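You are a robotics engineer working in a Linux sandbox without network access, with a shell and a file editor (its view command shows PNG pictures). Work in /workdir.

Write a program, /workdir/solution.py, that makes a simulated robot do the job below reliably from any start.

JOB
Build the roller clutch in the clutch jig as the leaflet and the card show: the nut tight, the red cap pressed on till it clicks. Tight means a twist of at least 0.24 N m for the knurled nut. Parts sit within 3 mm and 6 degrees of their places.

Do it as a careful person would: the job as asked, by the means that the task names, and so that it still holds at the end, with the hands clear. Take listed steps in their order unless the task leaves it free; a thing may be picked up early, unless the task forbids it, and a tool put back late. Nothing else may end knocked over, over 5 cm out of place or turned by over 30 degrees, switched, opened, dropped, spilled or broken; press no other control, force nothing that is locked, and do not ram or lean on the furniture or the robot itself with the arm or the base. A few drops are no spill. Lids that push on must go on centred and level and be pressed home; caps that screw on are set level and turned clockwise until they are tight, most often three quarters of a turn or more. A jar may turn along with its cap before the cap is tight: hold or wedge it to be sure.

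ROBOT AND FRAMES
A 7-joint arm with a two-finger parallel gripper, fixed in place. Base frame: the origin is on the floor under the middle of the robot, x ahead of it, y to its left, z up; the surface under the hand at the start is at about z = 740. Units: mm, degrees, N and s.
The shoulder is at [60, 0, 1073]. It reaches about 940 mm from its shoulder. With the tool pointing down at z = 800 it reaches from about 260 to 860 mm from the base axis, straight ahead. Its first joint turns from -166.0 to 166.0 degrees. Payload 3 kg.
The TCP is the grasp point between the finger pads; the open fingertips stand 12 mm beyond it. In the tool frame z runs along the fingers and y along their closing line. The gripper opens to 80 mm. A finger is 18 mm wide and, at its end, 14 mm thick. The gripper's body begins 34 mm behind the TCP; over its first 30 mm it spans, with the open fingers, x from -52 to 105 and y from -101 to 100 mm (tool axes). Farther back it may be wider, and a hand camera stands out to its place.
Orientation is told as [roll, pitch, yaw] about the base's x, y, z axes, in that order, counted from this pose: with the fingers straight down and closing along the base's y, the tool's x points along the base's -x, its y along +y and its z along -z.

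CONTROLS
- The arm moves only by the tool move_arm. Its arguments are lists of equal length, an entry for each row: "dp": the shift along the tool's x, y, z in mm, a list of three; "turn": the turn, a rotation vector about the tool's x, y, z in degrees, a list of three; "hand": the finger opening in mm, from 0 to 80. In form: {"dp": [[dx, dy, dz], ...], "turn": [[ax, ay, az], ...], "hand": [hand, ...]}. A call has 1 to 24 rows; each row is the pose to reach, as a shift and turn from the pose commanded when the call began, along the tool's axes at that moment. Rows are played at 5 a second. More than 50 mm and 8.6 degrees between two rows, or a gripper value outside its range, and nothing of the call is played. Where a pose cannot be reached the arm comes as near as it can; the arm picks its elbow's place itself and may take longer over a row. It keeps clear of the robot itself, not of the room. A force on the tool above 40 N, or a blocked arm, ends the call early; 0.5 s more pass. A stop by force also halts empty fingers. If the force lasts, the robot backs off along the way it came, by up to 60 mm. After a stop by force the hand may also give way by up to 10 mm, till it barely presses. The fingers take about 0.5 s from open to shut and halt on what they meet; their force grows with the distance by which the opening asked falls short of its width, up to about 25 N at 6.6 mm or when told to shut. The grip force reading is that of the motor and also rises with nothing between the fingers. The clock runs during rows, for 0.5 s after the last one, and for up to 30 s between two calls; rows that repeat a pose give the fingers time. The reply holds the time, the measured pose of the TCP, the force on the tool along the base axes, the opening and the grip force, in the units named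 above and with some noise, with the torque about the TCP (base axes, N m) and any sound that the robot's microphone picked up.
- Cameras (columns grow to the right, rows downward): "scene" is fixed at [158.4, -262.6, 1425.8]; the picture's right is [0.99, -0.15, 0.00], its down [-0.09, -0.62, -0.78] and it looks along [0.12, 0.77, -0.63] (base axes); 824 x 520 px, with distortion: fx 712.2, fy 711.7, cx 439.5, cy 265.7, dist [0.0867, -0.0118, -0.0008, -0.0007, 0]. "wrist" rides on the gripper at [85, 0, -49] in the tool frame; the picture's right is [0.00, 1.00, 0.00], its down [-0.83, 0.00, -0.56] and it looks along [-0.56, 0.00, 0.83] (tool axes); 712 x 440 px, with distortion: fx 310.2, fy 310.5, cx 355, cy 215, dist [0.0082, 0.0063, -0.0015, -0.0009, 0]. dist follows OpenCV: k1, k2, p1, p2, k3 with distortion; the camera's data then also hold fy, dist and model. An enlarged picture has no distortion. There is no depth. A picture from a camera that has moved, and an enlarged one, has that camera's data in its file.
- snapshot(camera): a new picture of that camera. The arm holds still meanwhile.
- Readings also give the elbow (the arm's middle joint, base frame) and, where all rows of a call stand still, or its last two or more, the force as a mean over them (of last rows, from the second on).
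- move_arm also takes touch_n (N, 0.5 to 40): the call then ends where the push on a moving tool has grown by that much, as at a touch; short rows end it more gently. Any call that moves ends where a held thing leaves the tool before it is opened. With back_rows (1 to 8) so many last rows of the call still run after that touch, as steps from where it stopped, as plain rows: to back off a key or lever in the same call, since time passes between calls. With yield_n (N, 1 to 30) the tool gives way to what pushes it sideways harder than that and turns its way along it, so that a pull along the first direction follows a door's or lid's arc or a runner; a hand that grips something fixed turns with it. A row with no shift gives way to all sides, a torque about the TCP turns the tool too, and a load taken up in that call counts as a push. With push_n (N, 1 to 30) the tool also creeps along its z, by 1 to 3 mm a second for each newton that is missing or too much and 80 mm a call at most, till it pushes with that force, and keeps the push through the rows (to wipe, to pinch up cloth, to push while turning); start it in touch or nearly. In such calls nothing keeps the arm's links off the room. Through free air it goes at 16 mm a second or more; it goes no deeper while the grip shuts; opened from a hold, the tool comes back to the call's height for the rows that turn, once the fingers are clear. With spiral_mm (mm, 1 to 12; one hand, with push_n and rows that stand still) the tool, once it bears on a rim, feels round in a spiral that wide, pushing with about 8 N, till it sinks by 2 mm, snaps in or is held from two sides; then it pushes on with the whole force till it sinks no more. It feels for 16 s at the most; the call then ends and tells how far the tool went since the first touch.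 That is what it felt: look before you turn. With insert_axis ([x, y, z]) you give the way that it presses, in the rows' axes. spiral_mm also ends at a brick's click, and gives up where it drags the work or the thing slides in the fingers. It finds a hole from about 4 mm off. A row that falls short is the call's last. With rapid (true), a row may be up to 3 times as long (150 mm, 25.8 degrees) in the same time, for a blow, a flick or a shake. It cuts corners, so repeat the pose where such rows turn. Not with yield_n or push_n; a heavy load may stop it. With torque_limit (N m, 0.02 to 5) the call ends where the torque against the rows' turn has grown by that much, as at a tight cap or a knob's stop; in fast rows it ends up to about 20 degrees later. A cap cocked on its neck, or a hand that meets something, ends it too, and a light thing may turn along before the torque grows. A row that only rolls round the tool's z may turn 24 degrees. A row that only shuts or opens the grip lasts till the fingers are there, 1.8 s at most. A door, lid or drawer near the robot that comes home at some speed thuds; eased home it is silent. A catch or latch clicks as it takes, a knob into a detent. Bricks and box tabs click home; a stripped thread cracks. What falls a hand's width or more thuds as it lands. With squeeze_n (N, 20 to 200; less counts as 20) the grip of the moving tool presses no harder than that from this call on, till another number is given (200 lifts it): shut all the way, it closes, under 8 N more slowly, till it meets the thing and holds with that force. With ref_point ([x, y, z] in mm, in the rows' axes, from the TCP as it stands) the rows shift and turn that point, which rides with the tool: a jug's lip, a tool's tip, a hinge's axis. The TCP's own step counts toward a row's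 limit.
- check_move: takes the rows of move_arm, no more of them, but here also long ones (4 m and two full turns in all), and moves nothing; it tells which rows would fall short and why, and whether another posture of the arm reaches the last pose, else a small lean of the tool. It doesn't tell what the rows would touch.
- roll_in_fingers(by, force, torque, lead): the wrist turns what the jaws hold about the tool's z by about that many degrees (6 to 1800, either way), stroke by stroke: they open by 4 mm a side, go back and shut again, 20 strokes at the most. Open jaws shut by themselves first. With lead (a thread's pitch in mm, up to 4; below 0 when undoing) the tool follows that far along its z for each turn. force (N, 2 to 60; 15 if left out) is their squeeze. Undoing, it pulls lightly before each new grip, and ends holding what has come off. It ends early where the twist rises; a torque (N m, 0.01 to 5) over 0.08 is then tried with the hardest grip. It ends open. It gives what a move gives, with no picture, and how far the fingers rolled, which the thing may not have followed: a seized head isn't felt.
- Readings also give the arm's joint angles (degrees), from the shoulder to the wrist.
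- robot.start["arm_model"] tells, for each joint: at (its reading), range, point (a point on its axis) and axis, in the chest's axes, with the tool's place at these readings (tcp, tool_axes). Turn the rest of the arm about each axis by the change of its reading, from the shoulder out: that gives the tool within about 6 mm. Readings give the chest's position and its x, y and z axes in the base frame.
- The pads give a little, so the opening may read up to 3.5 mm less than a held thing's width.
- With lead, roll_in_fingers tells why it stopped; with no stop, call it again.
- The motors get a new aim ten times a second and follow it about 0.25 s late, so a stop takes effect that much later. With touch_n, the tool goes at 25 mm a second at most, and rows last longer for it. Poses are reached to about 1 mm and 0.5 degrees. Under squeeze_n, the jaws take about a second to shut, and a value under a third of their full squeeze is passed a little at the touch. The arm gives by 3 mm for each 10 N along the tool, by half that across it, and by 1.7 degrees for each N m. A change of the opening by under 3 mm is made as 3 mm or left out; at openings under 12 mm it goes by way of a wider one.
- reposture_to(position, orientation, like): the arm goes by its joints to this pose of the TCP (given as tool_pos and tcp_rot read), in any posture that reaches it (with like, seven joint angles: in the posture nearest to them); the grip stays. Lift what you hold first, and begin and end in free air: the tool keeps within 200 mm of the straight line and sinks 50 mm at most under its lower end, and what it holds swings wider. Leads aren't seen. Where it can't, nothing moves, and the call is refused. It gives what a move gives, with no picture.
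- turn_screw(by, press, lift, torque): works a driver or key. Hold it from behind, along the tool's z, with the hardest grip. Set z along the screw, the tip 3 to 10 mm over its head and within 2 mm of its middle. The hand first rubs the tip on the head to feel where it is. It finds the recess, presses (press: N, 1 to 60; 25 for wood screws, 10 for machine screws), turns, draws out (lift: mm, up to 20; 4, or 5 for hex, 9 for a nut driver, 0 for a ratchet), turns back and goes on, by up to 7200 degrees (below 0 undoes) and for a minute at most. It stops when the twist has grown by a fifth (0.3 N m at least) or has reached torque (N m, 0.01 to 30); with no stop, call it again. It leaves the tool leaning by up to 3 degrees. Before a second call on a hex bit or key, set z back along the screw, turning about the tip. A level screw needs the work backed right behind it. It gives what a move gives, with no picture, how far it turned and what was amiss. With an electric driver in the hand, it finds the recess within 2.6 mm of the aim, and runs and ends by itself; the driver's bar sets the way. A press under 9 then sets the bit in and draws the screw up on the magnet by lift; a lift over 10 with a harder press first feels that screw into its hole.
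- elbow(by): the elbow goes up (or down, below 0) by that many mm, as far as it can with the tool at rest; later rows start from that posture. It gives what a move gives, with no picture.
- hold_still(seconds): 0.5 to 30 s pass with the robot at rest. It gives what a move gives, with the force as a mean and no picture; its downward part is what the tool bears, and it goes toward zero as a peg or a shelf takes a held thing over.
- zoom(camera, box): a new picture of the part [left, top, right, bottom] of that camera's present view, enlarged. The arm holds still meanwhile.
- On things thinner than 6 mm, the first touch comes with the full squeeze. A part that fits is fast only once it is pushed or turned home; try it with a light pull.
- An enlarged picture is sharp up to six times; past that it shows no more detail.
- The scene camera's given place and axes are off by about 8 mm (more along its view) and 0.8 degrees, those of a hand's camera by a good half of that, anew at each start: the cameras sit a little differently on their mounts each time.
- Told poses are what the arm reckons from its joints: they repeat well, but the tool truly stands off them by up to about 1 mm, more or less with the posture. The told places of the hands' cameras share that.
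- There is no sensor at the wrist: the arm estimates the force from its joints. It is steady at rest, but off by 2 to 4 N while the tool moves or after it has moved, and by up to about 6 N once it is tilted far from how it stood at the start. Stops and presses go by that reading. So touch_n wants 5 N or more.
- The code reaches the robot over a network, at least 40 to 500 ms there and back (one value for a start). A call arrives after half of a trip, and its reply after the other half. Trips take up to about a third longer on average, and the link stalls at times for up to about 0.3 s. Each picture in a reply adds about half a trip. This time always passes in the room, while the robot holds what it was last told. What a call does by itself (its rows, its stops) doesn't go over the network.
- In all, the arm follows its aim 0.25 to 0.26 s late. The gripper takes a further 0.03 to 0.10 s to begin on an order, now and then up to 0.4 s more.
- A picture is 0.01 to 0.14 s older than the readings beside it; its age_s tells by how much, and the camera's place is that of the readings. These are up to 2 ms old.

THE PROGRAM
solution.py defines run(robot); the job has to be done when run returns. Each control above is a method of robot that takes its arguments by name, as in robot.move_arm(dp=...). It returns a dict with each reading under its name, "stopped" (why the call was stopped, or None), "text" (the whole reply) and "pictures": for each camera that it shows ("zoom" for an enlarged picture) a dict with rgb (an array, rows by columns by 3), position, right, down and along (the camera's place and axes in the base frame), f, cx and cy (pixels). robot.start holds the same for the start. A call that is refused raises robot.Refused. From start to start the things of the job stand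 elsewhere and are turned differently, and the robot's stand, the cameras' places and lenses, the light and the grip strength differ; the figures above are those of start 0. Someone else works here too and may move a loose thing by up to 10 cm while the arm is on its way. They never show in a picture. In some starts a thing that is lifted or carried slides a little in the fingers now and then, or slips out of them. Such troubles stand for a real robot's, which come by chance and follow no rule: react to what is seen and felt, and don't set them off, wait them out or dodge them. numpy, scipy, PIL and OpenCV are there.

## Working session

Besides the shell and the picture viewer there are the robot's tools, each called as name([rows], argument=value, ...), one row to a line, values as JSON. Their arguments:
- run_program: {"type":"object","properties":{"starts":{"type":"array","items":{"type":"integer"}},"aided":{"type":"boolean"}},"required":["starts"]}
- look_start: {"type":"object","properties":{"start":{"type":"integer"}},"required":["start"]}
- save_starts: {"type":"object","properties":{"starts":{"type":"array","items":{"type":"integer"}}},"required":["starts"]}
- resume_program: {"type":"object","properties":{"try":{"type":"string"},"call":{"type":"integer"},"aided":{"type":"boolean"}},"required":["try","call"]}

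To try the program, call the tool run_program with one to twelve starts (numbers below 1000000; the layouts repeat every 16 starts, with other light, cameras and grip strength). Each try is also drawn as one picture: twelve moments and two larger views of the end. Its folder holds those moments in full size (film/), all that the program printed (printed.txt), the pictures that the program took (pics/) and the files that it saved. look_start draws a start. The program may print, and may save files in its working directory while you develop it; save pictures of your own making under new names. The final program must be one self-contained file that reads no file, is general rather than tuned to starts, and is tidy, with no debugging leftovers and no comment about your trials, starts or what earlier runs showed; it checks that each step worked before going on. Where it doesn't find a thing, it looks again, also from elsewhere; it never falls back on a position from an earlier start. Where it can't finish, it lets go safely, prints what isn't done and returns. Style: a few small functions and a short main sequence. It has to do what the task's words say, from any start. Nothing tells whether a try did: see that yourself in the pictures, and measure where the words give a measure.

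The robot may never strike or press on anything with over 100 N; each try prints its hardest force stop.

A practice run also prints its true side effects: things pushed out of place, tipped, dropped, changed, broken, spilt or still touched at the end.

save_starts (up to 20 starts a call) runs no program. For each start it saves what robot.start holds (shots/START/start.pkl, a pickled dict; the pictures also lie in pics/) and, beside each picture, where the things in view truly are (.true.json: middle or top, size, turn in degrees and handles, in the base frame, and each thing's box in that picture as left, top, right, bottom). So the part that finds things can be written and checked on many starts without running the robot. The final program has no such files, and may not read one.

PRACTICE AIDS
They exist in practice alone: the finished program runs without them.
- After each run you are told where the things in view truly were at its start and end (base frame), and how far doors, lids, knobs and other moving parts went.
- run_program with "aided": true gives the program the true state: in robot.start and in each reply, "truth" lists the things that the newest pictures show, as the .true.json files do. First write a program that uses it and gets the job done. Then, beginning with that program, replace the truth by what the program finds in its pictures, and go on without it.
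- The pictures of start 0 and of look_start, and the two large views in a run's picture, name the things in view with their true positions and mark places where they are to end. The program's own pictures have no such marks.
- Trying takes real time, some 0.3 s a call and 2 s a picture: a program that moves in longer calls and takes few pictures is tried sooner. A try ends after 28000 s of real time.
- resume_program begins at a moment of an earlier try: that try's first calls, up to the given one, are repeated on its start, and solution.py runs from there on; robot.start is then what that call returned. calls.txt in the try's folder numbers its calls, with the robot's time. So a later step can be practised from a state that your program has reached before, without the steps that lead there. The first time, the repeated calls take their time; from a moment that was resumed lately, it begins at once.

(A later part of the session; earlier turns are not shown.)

run_program(starts=[10,11,12,13,14,5], aided=true)

```text
start 10: the program ran to its end; ended at 1087 s after 558 calls; force stops 0; side effects: none; picture: runs/026_start10/film.png
truly, at the start (base frame, mm): clutch shaft middle [234.0, 563.0, 780.0], turned 50.0 degrees; bronze bush middle [87.0, 471.0, 744.0], turned -4.0 degrees; clutch drum middle [238.0, 769.0, 755.0], turned 31.0 degrees; cam star middle [97.0, 583.0, 750.0], turned -146.0 degrees; rubber spring middle [503.0, 567.0, 750.0], turned 156.0 degrees; steel roller middle [493.0, 402.0, 750.0], turned -93.0 degrees; rubber spring middle [452.0, 521.0, 750.0], turned -127.0 degrees; steel roller middle [403.0, 479.0, 750.0], turned -159.0 degrees; rubber spring middle [145.0, 526.0, 750.0], turned -15.0 degrees; steel roller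 middle [283.0, 371.0, 750.0], turned 45.0 degrees; rubber spring middle [531.0, 330.0, 750.0], turned 169.0 degrees; steel roller middle [429.0, 419.0, 750.0], turned 127.0 degrees; clutch cover middle [220.0, 414.0, 746.0], turned -93.0 degrees; knurled nut middle [450.0, 305.0, 745.0], turned -19.0 degrees; thread cap middle [570.0, 450.0, 747.0], turned -29.0 degrees
truly, at the end (base frame, mm): clutch drum middle [337.0, 515.0, 788.0], turned -45.0 degrees; clutch cover middle [337.0, 514.0, 805.0], turned -111.0 degrees; knurled nut middle [337.0, 514.0, 817.0], turned -84.0 degrees; thread cap middle [338.0, 514.0, 832.0], turned -15.0 degrees; clutch leaflet middle [549.0, 706.0, 873.0], turned -47.0 degrees
chaos roller 6; chaos nut 6; chaos cap 2; The clutch is built: the nut is tight and the cap has clicked.

start 11: the program ran to its end; ended at 849 s after 482 calls; force stops 4, the hardest at 40 N; side effects: none; picture: runs/026_start11/film.png
truly, at the start (base frame, mm): clutch shaft middle [328.0, 695.0, 780.0], turned 13.0 degrees; bronze bush middle [50.0, 710.0, 744.0], turned 72.0 degrees; clutch drum middle [169.0, 780.0, 755.0], turned 32.0 degrees; cam star middle [191.0, 378.0, 750.0], turned 133.0 degrees; rubber spring middle [95.0, 540.0, 750.0], turned -22.0 degrees; steel roller middle [395.0, 582.0, 750.0], turned -120.0 degrees; rubber spring middle [432.0, 445.0, 750.0], turned 38.0 degrees; steel roller middle [399.0, 509.0, 750.0], turned 133.0 degrees; rubber spring middle [311.0, 636.0, 750.0], turned -143.0 degrees; steel roller middle [381.0, 622.0, 750.0], turned 169.0 degrees; rubber spring middle [442.0, 331.0, 750.0], turned 120.0 degrees; steel roller middle [504.0, 508.0, 750.0], turned -134.0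 degrees; clutch cover middle [183.0, 600.0, 746.0], turned -66.0 degrees; knurled nut middle [161.0, 467.0, 745.0], turned 134.0 degrees; thread cap middle [533.0, 406.0, 747.0], turned -135.0 degrees; grey lead middle [-46.0, 855.0, 743.0]
truly, at the end (base frame, mm): clutch shaft middle [302.0, 550.0, 790.0], turned 45.0 degrees; clutch drum middle [302.0, 551.0, 788.0], turned 10.0 degrees; clutch cover middle [302.0, 550.0, 805.0], turned -112.0 degrees; knurled nut middle [302.0, 550.0, 817.0], turned 106.0 degrees; thread cap middle [227.0, 409.0, 747.0], turned -27.0 degrees
event: the clutch drum slipped out of the fingers
chaos spring 4; chaos cap 4; event: the way is blocked
Not done: the way is blocked. Not built in: thread cap.

start 12: the program ran to its end; ended at 636 s after 394 calls; force stops 0; side effects: none; picture: runs/026_start12/film.png
truly, at the start (base frame, mm): clutch shaft middle [235.0, 407.0, 780.0], turned -110.0 degrees; bronze bush middle [56.0, 729.0, 744.0], turned 167.0 degrees; clutch drum middle [359.0, 725.0, 755.0], turned -129.0 degrees; cam star middle [140.0, 614.0, 750.0], turned -137.0 degrees; rubber spring middle [438.0, 601.0, 750.0], turned -101.0 degrees; steel roller middle [316.0, 484.0, 750.0], turned 26.0 degrees; rubber spring middle [387.0, 475.0, 750.0], turned 65.0 degrees; steel roller middle [403.0, 243.0, 750.0], turned 81.0 degrees; rubber spring middle [498.0, 467.0, 750.0], turned 67.0 degrees; steel roller middle [317.0, 659.0, 750.0], turned 27.0 degrees; rubber spring middle [384.0, 407.0, 750.0], turned 171.0 degrees; steel roller middle [449.0, 677.0, 750.0], turned -159.0 degrees; clutch cover middle [558.0, 525.0, 746.0], turned 20.0 degrees; knurled nut middle [361.0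, 343.0, 745.0], turned -152.0 degrees; thread cap middle [256.0, 500.0, 747.0], turned -96.0 degrees
truly, at the end (base frame, mm): clutch shaft middle [373.0, 549.0, 790.0], turned -135.0 degrees; clutch drum middle [373.0, 550.0, 788.0], turned 171.0 degrees; cam star middle [374.0, 549.0, 789.0], turned -134.0 degrees; rubber spring middle [361.0, 524.0, 788.0], turned -100.0 degrees; steel roller middle [316.0, 484.0, 750.0], turned 26.0 degrees; rubber spring middle [399.0, 538.0, 788.0], turned -149.0 degrees; steel roller middle [398.0, 565.0, 788.0], turned 132.0 degrees; rubber spring middle [386.0, 576.0, 788.0], turned 101.0 degrees; steel roller middle [317.0, 659.0, 750.0], turned 27.0 degrees; rubber spring middle [347.0, 562.0, 788.0], turned 127.0 degrees; steel roller middle [407.0, 639.0, 747.0], turned -28.0 degrees; clutch cover middle [558.0, 525.0, 746.0], turned 20.0 degrees; knurled nut middle [361.0, 343.0, 745.0], turned -152.0 degrees; thread cap middle [256.0, 500.0, 747.0], turned -96.0 degrees
chaos spring 3; chaos roller 5; chaos roller 4; Not done: a place is out of reach. Not built in: steel roller, steel roller, steel roller, clutch cover, knurled nut, thread cap.

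start 13: the program ran to its end; ended at 1205 s after 622 calls; force stops 0; side effects: none; picture: runs/026_start13/film.png
truly, at the start (base frame, mm): clutch shaft middle [345.0, 543.0, 780.0], turned -56.0 degrees; bronze bush middle [6.0, 590.0, 744.0], turned 52.0 degrees; clutch drum middle [115.0, 688.0, 755.0], turned -91.0 degrees; cam star middle [225.0, 807.0, 750.0], turned -37.0 degrees; rubber spring middle [107.0, 485.0, 750.0], turned -123.0 degrees; steel roller middle [462.0, 591.0, 750.0], turned -96.0 degrees; rubber spring middle [86.0, 561.0, 750.0], turned -19.0 degrees; steel roller middle [143.0, 557.0, 750.0], turned -178.0 degrees; rubber spring middle [445.0, 538.0, 750.0], turned 60.0 degrees; steel roller middle [291.0, 651.0, 750.0], turned -72.0 degrees; rubber spring middle [498.0, 463.0, 750.0], turned 89.0 degrees; steel roller middle [244.0, 666.0, 750.0], turned 156.0 degrees; clutch cover middle [361.0, 332.0, 746.0], turned 12.0 degrees; knurled nut middle [533.0, 581.0, 745.0], turned 60.0 degrees; thread cap middle [189.0, 441.0, 747.0], turned 48.0 degrees
truly, at the end (base frame, mm): clutch drum middle [266.0, 585.0, 788.0], turned -89.0 degrees; clutch cover middle [267.0, 584.0, 805.0], turned 16.0 degrees; knurled nut middle [267.0, 585.0, 817.0], turned 76.0 degrees; thread cap middle [267.0, 585.0, 831.0], turned 48.0 degrees; clutch leaflet middle [542.0, 770.0, 873.0], turned -43.0 degrees; clutch card middle [156.0, 978.0, 829.0], turned -48.0 degrees
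event: the clutch drum slipped out of the fingers
event: the clutch drum slipped out of the fingers
chaos spring 3; event: the rubber spring slipped out of the fingers
chaos cover 7; event: the clutch cover slipped out of the fingers
event: the clutch cover slipped out of the fingers
The clutch is built: the nut is tight and the cap has clicked.

start 14: the program ran to its end; ended at 748 s after 422 calls; force stops 1, the hardest at 40 N; side effects: none; picture: runs/026_start14/film.png
truly, at the start (base frame, mm): clutch shaft middle [33.0, 653.0, 780.0], turned -35.0 degrees; bronze bush middle [101.0, 527.0, 744.0], turned 139.0 degrees; clutch drum middle [269.0, 332.0, 755.0], turned -128.0 degrees; cam star middle [188.0, 606.0, 750.0], turned 63.0 degrees; rubber spring middle [446.0, 231.0, 750.0], turned -134.0 degrees; steel roller middle [357.0, 265.0, 750.0], turned -32.0 degrees; rubber spring middle [294.0, 253.0, 750.0], turned 116.0 degrees; steel roller middle [356.0, 631.0, 750.0], turned 94.0 degrees; rubber spring middle [381.0, 592.0, 750.0], turned -73.0 degrees; steel roller middle [366.0, 374.0, 750.0], turned -53.0 degrees; rubber spring middle [372.0, 538.0, 750.0], turned -148.0 degrees; steel roller middle [485.0, 332.0, 750.0], turned -152.0 degrees; clutch cover middle [410.0, 429.0, 746.0], turned 42.0 degrees; knurled nut middle [512.0, 467.0, 745.0], turned 63.0 degrees; thread cap middle [298.0, 205.0, 747.0], turned -85.0 degrees
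truly, at the end (base frame, mm): clutch drum middle [301.0, 479.0, 788.0], turned -129.0 degrees; cam star middle [302.0, 479.0, 789.0], turned 45.0 degrees; clutch cover middle [302.0, 479.0, 805.0], turned -12.0 degrees; knurled nut middle [302.0, 479.0, 817.0], turned 66.0 degrees; thread cap middle [302.0, 479.0, 832.0], turned -65.0 degrees; clutch leaflet middle [552.0, 658.0, 873.0], turned -49.0 degrees; clutch card middle [339.0, 895.0, 829.0], turned -53.0 degrees
chaos roller 2; chaos cover 2; chaos nut 2; The clutch is built: the nut is tight and the cap has clicked.

start 5: the program ran to its end; ended at 1018 s after 392 calls; force stops 0; side effects: none; picture: runs/026_start5/film.png
truly, at the start (base frame, mm): clutch shaft middle [593.0, 390.0, 780.0], turned 99.0 degrees; bronze bush middle [654.0, 275.0, 744.0], turned 104.0 degrees; clutch drum middle [537.0, 488.0, 755.0], turned 75.0 degrees; cam star middle [384.0, 427.0, 750.0], turned -62.0 degrees; rubber spring middle [444.0, 340.0, 750.0], turned -88.0 degrees; steel roller middle [535.0, 162.0, 750.0], turned 61.0 degrees; rubber spring middle [417.0, 132.0, 750.0], turned -144.0 degrees; steel roller middle [535.0, 65.0, 750.0], turned -32.0 degrees; rubber spring middle [511.0, 286.0, 750.0], turned 96.0 degrees; steel roller middle [418.0, 16.0, 750.0], turned 117.0 degrees; rubber spring middle [363.0, 185.0, 750.0], turned -56.0 degrees; steel roller middle [505.0, 350.0, 750.0], turned -180.0 degrees; clutch cover middle [616.0, 11.0, 746.0], turned 135.0 degrees; knurled nut middle [479.0, 151.0, 745.0], turned 168.0 degrees; thread cap middle [576.0, 273.0, 747.0], turned 41.0 degrees
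truly, at the end (base frame, mm): clutch shaft middle [517.0, 345.0, 756.0], turned -52.0 degrees; bronze bush middle [654.0, 275.0, 744.0], turned 104.0 degrees; clutch drum middle [537.0, 488.0, 755.0], turned 75.0 degrees; cam star middle [384.0, 427.0, 750.0], turned -62.0 degrees; rubber spring middle [444.0, 340.0, 750.0], turned -88.0 degrees; steel roller middle [535.0, 162.0, 750.0], turned 61.0 degrees; rubber spring middle [417.0, 132.0, 750.0], turned -144.0 degrees; steel roller middle [535.0, 65.0, 750.0], turned -32.0 degrees; rubber spring middle [511.0, 286.0, 750.0], turned 97.0 degrees; steel roller middle [418.0, 16.0, 750.0], turned 117.0 degrees; rubber spring middle [363.0, 185.0, 750.0], turned -56.0 degrees; steel roller middle [501.0, 350.0, 751.0], turned -179.0 degrees; clutch cover middle [616.0, 11.0, 746.0], turned 135.0 degrees; knurled nut middle [479.0, 151.0, 745.0], turned 168.0 degrees; thread cap middle [576.0, 273.0, 747.0], turned 41.0 degrees; clutch card middle [711.0, 552.0, 829.0], turned -127.0 degrees
chaos shaft 6; event: the clutch shaft does not go in
Not done: the clutch shaft does not go in. Not built in: clutch shaft, bronze bush, clutch drum, cam star, rubber spring, rubber spring, rubber spring, rubber spring, steel roller, steel roller, steel roller, steel roller, clutch cover, knurled nut, thread cap.
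```

```bash
cd /workdir; ls; ls dev; wc -l dev/p*.py dev/clutch.py; cat solution.py; ls runs | tail -20
```

```text
dev
dev_bak1
pics
runs
shots
solution.py
start0
__pycache__
base.py
build.sh
cal7.npy
clutch.py
ed.py
fit.py
g.py
harness.py
log.txt
mech.py
p1_shapes.py
p2_vision.py
p3_arm.py
p4_bench.py
p5_find_calib.py
p6_bench.py
p7_job.py
t1.py
t10.py
t11.py
t12.py
t2.py
t3.py
t4.py
t5.py
t6.py
t7.py
t8.py
t9.py
watch.py
   242 dev/p1_shapes.py
   278 dev/p2_vision.py
   139 dev/p3_arm.py
    73 dev/p4_bench.py
    62 dev/p5_find_calib.py
   196 dev/p6_bench.py
   322 dev/p7_job.py
  1312 dev/clutch.py
  2624 total
import sys; sys.path.insert(0,'/workdir/dev')
from watch import run, CHAOS
CHAOS.update(p=0.0, shaft=0.3, spring=0.15, roller=0.2, cover=0.4, nut=0.3, cap=0.5, lean=0.5, calls=800, off=dict(star=1.2))
023_start6
023_start7
023_start8
023_start9
024_start10
024_start11
024_start12
024_start13
025_start10
025_start11
025_start12
025_start13
025_start14
025_start15
026_start10
026_start11
026_start12
026_start13
026_start14
026_start5
```

```bash
cd /workdir; cat dev/p7_job.py
```

```text
# ---------------------------------------------------------------- picking a part

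def toppled(part):
    return part.kind.neck and 45 < part.tilt < 135


def standing_holds(part):
    """Ways to grip a part from its top: the tool's pose, the width between the fingers and a cost."""
    kind = part.kind
    frame = part.turned((180, 0, 0)).frame if part.frame[2, 2] < 0 and (kind.reversible or kind.neck) else part.frame
    for yaw, lean, side in itertools.product(range(0, 360, 90 if kind.square else 15), LEANS,
                                             (1, -1) if kind.aside else (1,)):
        height = kind.tips + 3 + 9 * abs(np.sin(np.radians(lean)))
        tool = frame @ tool_pose(UP * height, yaw, lean) @ pose((0, side * kind.aside, 3 - FINGERTIP))
        yield tool, kind.width, 0.4 * abs(lean) + 2 * (lean != 0) + 60 * abs(tool[2, 1]) + 2 * lean * (part.tilt > 90)


def lying_holds(part):
    """Ways to grip a toppled part: best leaning toward its top so as to stand it up, or else just to move it."""
    kind, (height, width), floor = part.kind, part.kind.neck, part.outline()[:, 2].min()
    for axis in [part.frame[:3, 2], -part.frame[:3, 2]][:1 + kind.reversible]:
        neck, heading = part.point() + (height - kind.height / 2) * axis, np.degrees(np.arctan2(-axis[1], -axis[0]))
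        grips = [(neck, turn, 0, width) for turn in (0, 180)]
        grips += [(part.point(), turn, aside, kind.height) for turn in (90, -90) for aside in (0, 4, -4) if kind is not SHAFT]
        for (point, turn, aside, across), pitch in itertools.product(grips, (-22, -16, 0, 16, 32, 44)):
            tip = carried(pose(point, heading + turn), (aside, 0, -4))
            tip[2] = max(tip[2], floor + 1.2 + 9 * abs(np.sin(np.radians(pitch))))
            cost = 3 * (22 + pitch) if turn == 0 and pitch < 0 else 70 + 0.3 * abs(pitch) + abs(aside)
            yield tool_pose(tip, heading + turn, pitch) @ pose((0, 0, -FINGERTIP)), across, cost


def best_hold(bench, part):
    """The grip that leaves the hand most room: the tool's pose in the part's frame, and the width."""
    holds = list(lying_holds(part) if toppled(part) else standing_holds(part))
    tools, widths, costs = zip(*holds)
    index = bench.easiest(tools, costs, np.array([hand_points(width + 12) for width in widths]))
    return np.linalg.inv(part.frame) @ tools[index], widths[index]


def sight(bench, part, span):
    """Measures a standing part anew. Returns the picture, or None if the part is not there."""
    picture = bench.arm.close_up(part.point(), part.kind.extent + span)
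    seen = clearest(measure(picture, replace(part, kind=kind), (span, span, 0, 0, 0, span * kind.square), bench.others())
                    for kind in KINDS if kind.name == part.kind.name)
    if seen.score < 0.4:
        return None
    part.kind, part.frame = seen.kind, seen.frame
    return picture


def approach(bench, part, hold, width):
    """Brings the open fingers over the part, measuring it on the way. Returns whether it is there."""
    bench.travel(shifted(part.frame @ hold, UP * 75), hand=80)
    if part.standing and not (far := sight(bench, part, 8)):
        return False
    bench.arm.move(shifted(part.frame @ hold, UP * 18), hand=width + 12, rest=1)
    if part.standing:
        if not (near := sight(bench, part, 3)):
            return False
        part.frame = fitted([far, near], [part], (2, 2, 0.5, 0, 0, 2 * part.kind.square), bench.others())[0].frame
    return True


def take(bench, part):
    """Grips a loose part. Returns whether it is in the fingers."""
    arm, (hold, width) = bench.arm, best_hold(bench, part)
    if not approach(bench, part, hold, width):
        return False
    if arm.move(part.frame @ hold, step=6, touch_n=8) and arm.frame[2, 3] > (part.frame @ hold)[2, 3] + 2:
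        return False
    arm.grip(0)
    if not width - 4 < arm.opening < width + 2:
        arm.grip(width + 12)
        return False
    held = np.linalg.inv(hold) @ pose(yaw=yaw_of(hold) if part.standing else 0)
    held[[0, 2], 3] = (np.linalg.inv(arm.frame) @ part.frame)[[0, 2], 3]
    arm.held, arm.width = Part(part.kind, held), width
    return True


def stances(held, points):
    """The tool's poses, at each pitch that clears the ground, with the held part resting at the origin."""
    for pitch in sorted(range(-24, 91, 2), key=abs):
        part = Part(held.kind, tool_pose((0, 0, 0), 0, pitch) @ held.frame)
        tool = tool_pose(-part.point() * (1, 1, 0) - UP * part.outline()[:, 2].min(), 0, pitch)
        if carried(tool, points)[:, 2].min() > 0.6 or pitch == 0:
            yield tool, Part(held.kind, tool @ held.frame)


def set_down(bench):
    """Stands the held part on open ground, or else lays it where it can be stood up next. Returns where."""
    arm, points = bench.arm, hand_points(bench.arm.width + 12)
    tool, part = min(stances(arm.held, points), key=lambda stance: round(min(3 * stance[1].tilt, 80 + abs(90 - stance[1].tilt))))
    grip = next(lying_holds(part))[0] if toppled(part) else tool
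    spots = [pose(place, bearing(place) + turn) for place in bench.open_ground() for turn in range(-180, 180, 30)]
    spot = spots[bench.easiest([spot @ grip for spot in spots], [strain(spot @ tool) for spot in spots], points)]
    bench.travel(shifted(spot @ tool, UP * 20))
    arm.move(shifted(spot @ tool, -UP), step=2, touch_n=6)
    arm.release(12)
    arm.move(shifted(arm.aim, UP * 75), step=15)
    return spot[:3, 3]


# ---------------------------------------------------------------- building a part in

def places_of(bench, kind):
    """The free places where a part of this kind belongs."""
    host = bench.stack[0] if kind is SHAFT else bench.built(STARS[0] if kind in BAYS else SHAFT)[0]
    frame = host.frame @ pose((0, 0, kind.seat - host.kind.seat))
    if kind not in BAYS:
        return [frame]
    x, y = BAYS[kind]
    bays = [frame @ pose(yaw=90 * k) @ pose((x, host.kind.hand * y, 0)) for k in range(4)]
    return [bay for bay in bays if all(apart(bay[:3, 3], part.point()) > 10 for part in bench.built(kind))]


def in_place(bench, part):
    return part.standing and any(np.linalg.norm(way(place, part.frame)[:3]) < 2.5
                                 and abs(wrapped(yaw_of(place) - yaw_of(part.frame), 90)) * part.kind.square < 5
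                                 for place in places_of(bench, part.kind))


def review(bench, picture, hiding=()):
    """Shifts the jig and all in it to where this picture shows them."""
    for part, seen in zip(bench.stack, fitted([picture], bench.stack, (1, 1, 1, 0, 0, 0.2), [*bench.loose, *hiding])):
        part.frame = seen.frame


def clear_height(bench, frame, kind):
    """How far over this pose the fingers have room to let go of a part."""
    gaps = bench.room([shifted(frame, UP * height) for height in range(20)], hand_points(kind.width + 6))[0]
    return np.argmax(np.append(gaps > 0.6, True))


def best_turn(bench, held):
    """The held part's turn in its place that lets the hand come lowest and leaves it most room."""
    turns = range(0, 360, 90 if held.kind.square else 15)
    frames = [places_of(bench, held.kind)[0] @ pose(yaw=turn) @ np.linalg.inv(held.frame) for turn in turns]
    drops = np.array([clear_height(bench, frame, held.kind) for frame in frames])
    frames = [shifted(frame, UP * (drop + 10)) for frame, drop in zip(frames, drops)]
    return turns[bench.easiest(frames, 5.0 * drops, hand_points(held.kind.width + 6))]


def check_hold(arm):
    """Looks whether the held part has slid in the fingers, and allows for it."""
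    part = Part(arm.held.kind, arm.frame @ arm.held.frame)
    picture = arm.close_up(part.point(), part.kind.extent + 8)
    seen = measure(picture, part, (0, 0, 7, 0, 0, 0), slack=(0.3, 0.3, 2, 2, 1, 0))
    if seen.score > 0.4 and np.abs(way(part.frame, seen.frame)[2]) > 1.5:
        arm.held.frame = np.linalg.inv(arm.frame) @ shifted(part.frame, UP * (seen.point() - part.point()))


def circle_in(arm, goal):
    """Seeks the way in under a light push that ends 2 mm deeper, so that the fingers cannot wedge in the drum."""
    start = shifted(arm.frame, -2 * UP)
    for radius in (0.7, 1.3, 2.0):
        arm.move(*[shifted(start, offset) for offset in rings((radius, 0))[::2, :3]], start)
        arm.move(goal, step=3, touch_n=7)
        if arm.frame[2, 3] < goal[2, 3] + 1.5:
            return


def lower(arm, goal, beyond):
    """Goes down by touch, feeling round for the way in if need be. Returns whether it got there."""
    arm.move(shifted(goal, -UP * beyond), step=5, touch_n=7)
    if arm.frame[2, 3] < goal[2, 3] + 2.5:
        return True
    if arm.held.kind in STARS:
        circle_in(arm, goal)
    else:
        arm.move(rest=3, push_n=9, spiral_mm=3, insert_axis=(-arm.aim[2, :3]).tolist())
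        arm.rise(goal[2, 3] - beyond, step=5)
    return arm.frame[2, 3] < goal[2, 3] + 1.5


def set_in(bench):
    """Carries the held part to its place and lets go there. Returns it as it should then sit,
    or None, with the part still held, if it does not go in."""
    arm, held, kind = bench.arm, bench.arm.held, bench.arm.held.kind
    turn = best_turn(bench, held)
    top = max(part.point(1)[2] for part in bench.stack if kind not in BAYS or part.kind is not SHAFT)
    entry = top - places_of(bench, kind)[0][2, 3]

    def tool_at(height):
        return places_of(bench, kind)[0] @ pose(UP * height, turn) @ np.linalg.inv(held.frame)

    bench.travel(tool_at(entry + 16))
    review(bench, arm.close_up(bench.stack[0].point(1), 85), [Part(kind, arm.frame @ held.frame)])
    check_hold(arm)
    drop = clear_height(bench, tool_at(0), kind)
    arm.move(tool_at(entry + 5), rest=1)
    if lower(arm, tool_at(drop), 0 if drop else 1):
        arm.release(6)
    arm.move(raised(arm.aim, tool_at(entry + 35)[2, 3]), step=25)
    return None if arm.held else Part(kind, places_of(bench, kind)[0] @ pose(yaw=turn))


def inspect(bench, new):
    """Measures everything in the jig anew, and adds the new part if it sits in its place."""
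    arm = bench.arm
    arm.grip(80)
    picture = arm.close_up(bench.stack[0].point(1.5), 68)
    review(bench, picture, [new])
    bench.stack.append(new)
    for part in bench.stack[:0:-1]:
        span = 2.5 if part is new else 1
        seen = measure(picture, part, (span, span, 0, 0, 0, 4 * (part.kind in STARS)), bench.others(part),
                       slack=(1, 1, 0, 0, 0, 1.0 * part.kind.square))
        if seen.score > 0.35:
            part.frame = seen.frame
        part.score = seen.score
    if new.score <= 0.35:
        bench.stack.remove(new)
    return new in bench.stack


def build_in(bench, kind):
    """Finds a part of this kind and builds it in, starting over where it is moved, slips or jams."""
    near = bench.stack[0].point()
    for _ in range(12):
        part = bench.find(kind, near)
        bench.arm.unwind()
        bench.loose.remove(part)
        try:
            if in_place(bench, part):
                new = part
            elif not take(bench, part):
                near = part.point()
                continue
            elif not (part.standing and (new := set_in(bench))):
                near = set_down(bench)
                continue
        except Dropped:
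            near = bench.arm.frame[:3, 3]
            continue
        if inspect(bench, new):
            return
        near = new.point()
    raise Unfinished(f"the {kind.name} does not go in")


# ---------------------------------------------------------------- the nut and the cap

def over_axis(bench, height):
    """The upright tool pose on the shaft's axis with the fingertips this high over the bench."""
    point = carried(bench.built(SHAFT)[0].frame, UP * (height + FINGERTIP - SHAFT.seat))
    return tool_pose(point, bearing(point) + 90)


def run_nut_down(bench):
    arm, foot = bench.arm, NUT.seat
    for _ in range(12):
        arm.hop(over_axis(bench, foot + 2), hand=47)
        stopped = arm.call("roll_in_fingers", by=360, force=15, torque=0.3, lead=PITCH)
        foot = max(NUT_HOME, foot - PITCH * arm.reply.get("fingers rolled", 0) / 360)
        if stopped and foot < NUT_HOME + 2:
            return


def torque_nut(bench):
    """Turns the nut until the twist has twice risen to the limit. Returns whether it did."""
    arm, firm = bench.arm, 0
    for _ in range(8):
        arm.hop(over_axis(bench, NUT_HOME + 1.5), hand=47)
        arm.grip(0)
        firm += "torque" in (arm.move(*[arm.aim @ pose(yaw=2 * k) for k in range(1, 21)], torque_limit=0.36) or "")
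        arm.grip(47)
        if firm == 2:
            return True
    return False


def tighten_nut(bench):
    arm = bench.arm
    bench.travel(over_axis(bench, 125), hand=47)
    review(bench, arm.close_up(bench.stack[0].point(1), 85))
    run_nut_down(bench)
    firm = torque_nut(bench)
    arm.move(over_axis(bench, 115))
    nut = bench.stack.pop()
    if not (inspect(bench, replace(nut, frame=shifted(nut.frame, UP * (NUT_HOME - NUT.seat)))) and firm):
        raise Unfinished("the nut is not tight")


def press_cap(bench):
    arm = bench.arm
    bench.travel(over_axis(bench, 125), hand=0)
    for force in (15, 22, 30):
        arm.move(over_axis(bench, CAP.seat + CAP.height + 3), rest=1)
        arm.move(over_axis(bench, CAP.seat + CAP.height - 12), step=1.5, touch_n=force)
        if any("snap" in sound or "click" in sound for sound in arm.heard):
            return
    raise Unfinished("the cap did not click")


# ---------------------------------------------------------------- the job

def assemble(bench):
    bench.survey()
    for kind in SEQUENCE:
        bench.arm.heard.clear()
        build_in(bench, kind)
        if kind is NUT:
            tighten_nut(bench)
    press_cap(bench)


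def run(robot):
    arm, bench = Arm(robot), None
    try:
        bench = Bench(arm, find_jig(arm))
        assemble(bench)
        print("The clutch is built: the nut is tight and the cap has clicked.")
    except (Unfinished, robot.Refused) as reason:
        left = SEQUENCE[len(bench.stack) - 1:] if bench else SEQUENCE
        print(f"Not done: {reason}. Not built in: {', '.join(kind.name for kind in left) or 'nothing'}.")
        if arm.held:
            with contextlib.suppress(Unfinished):
                set_down(bench)
    arm.move(raised(arm.aim, TABLE + 220), step=25)
```

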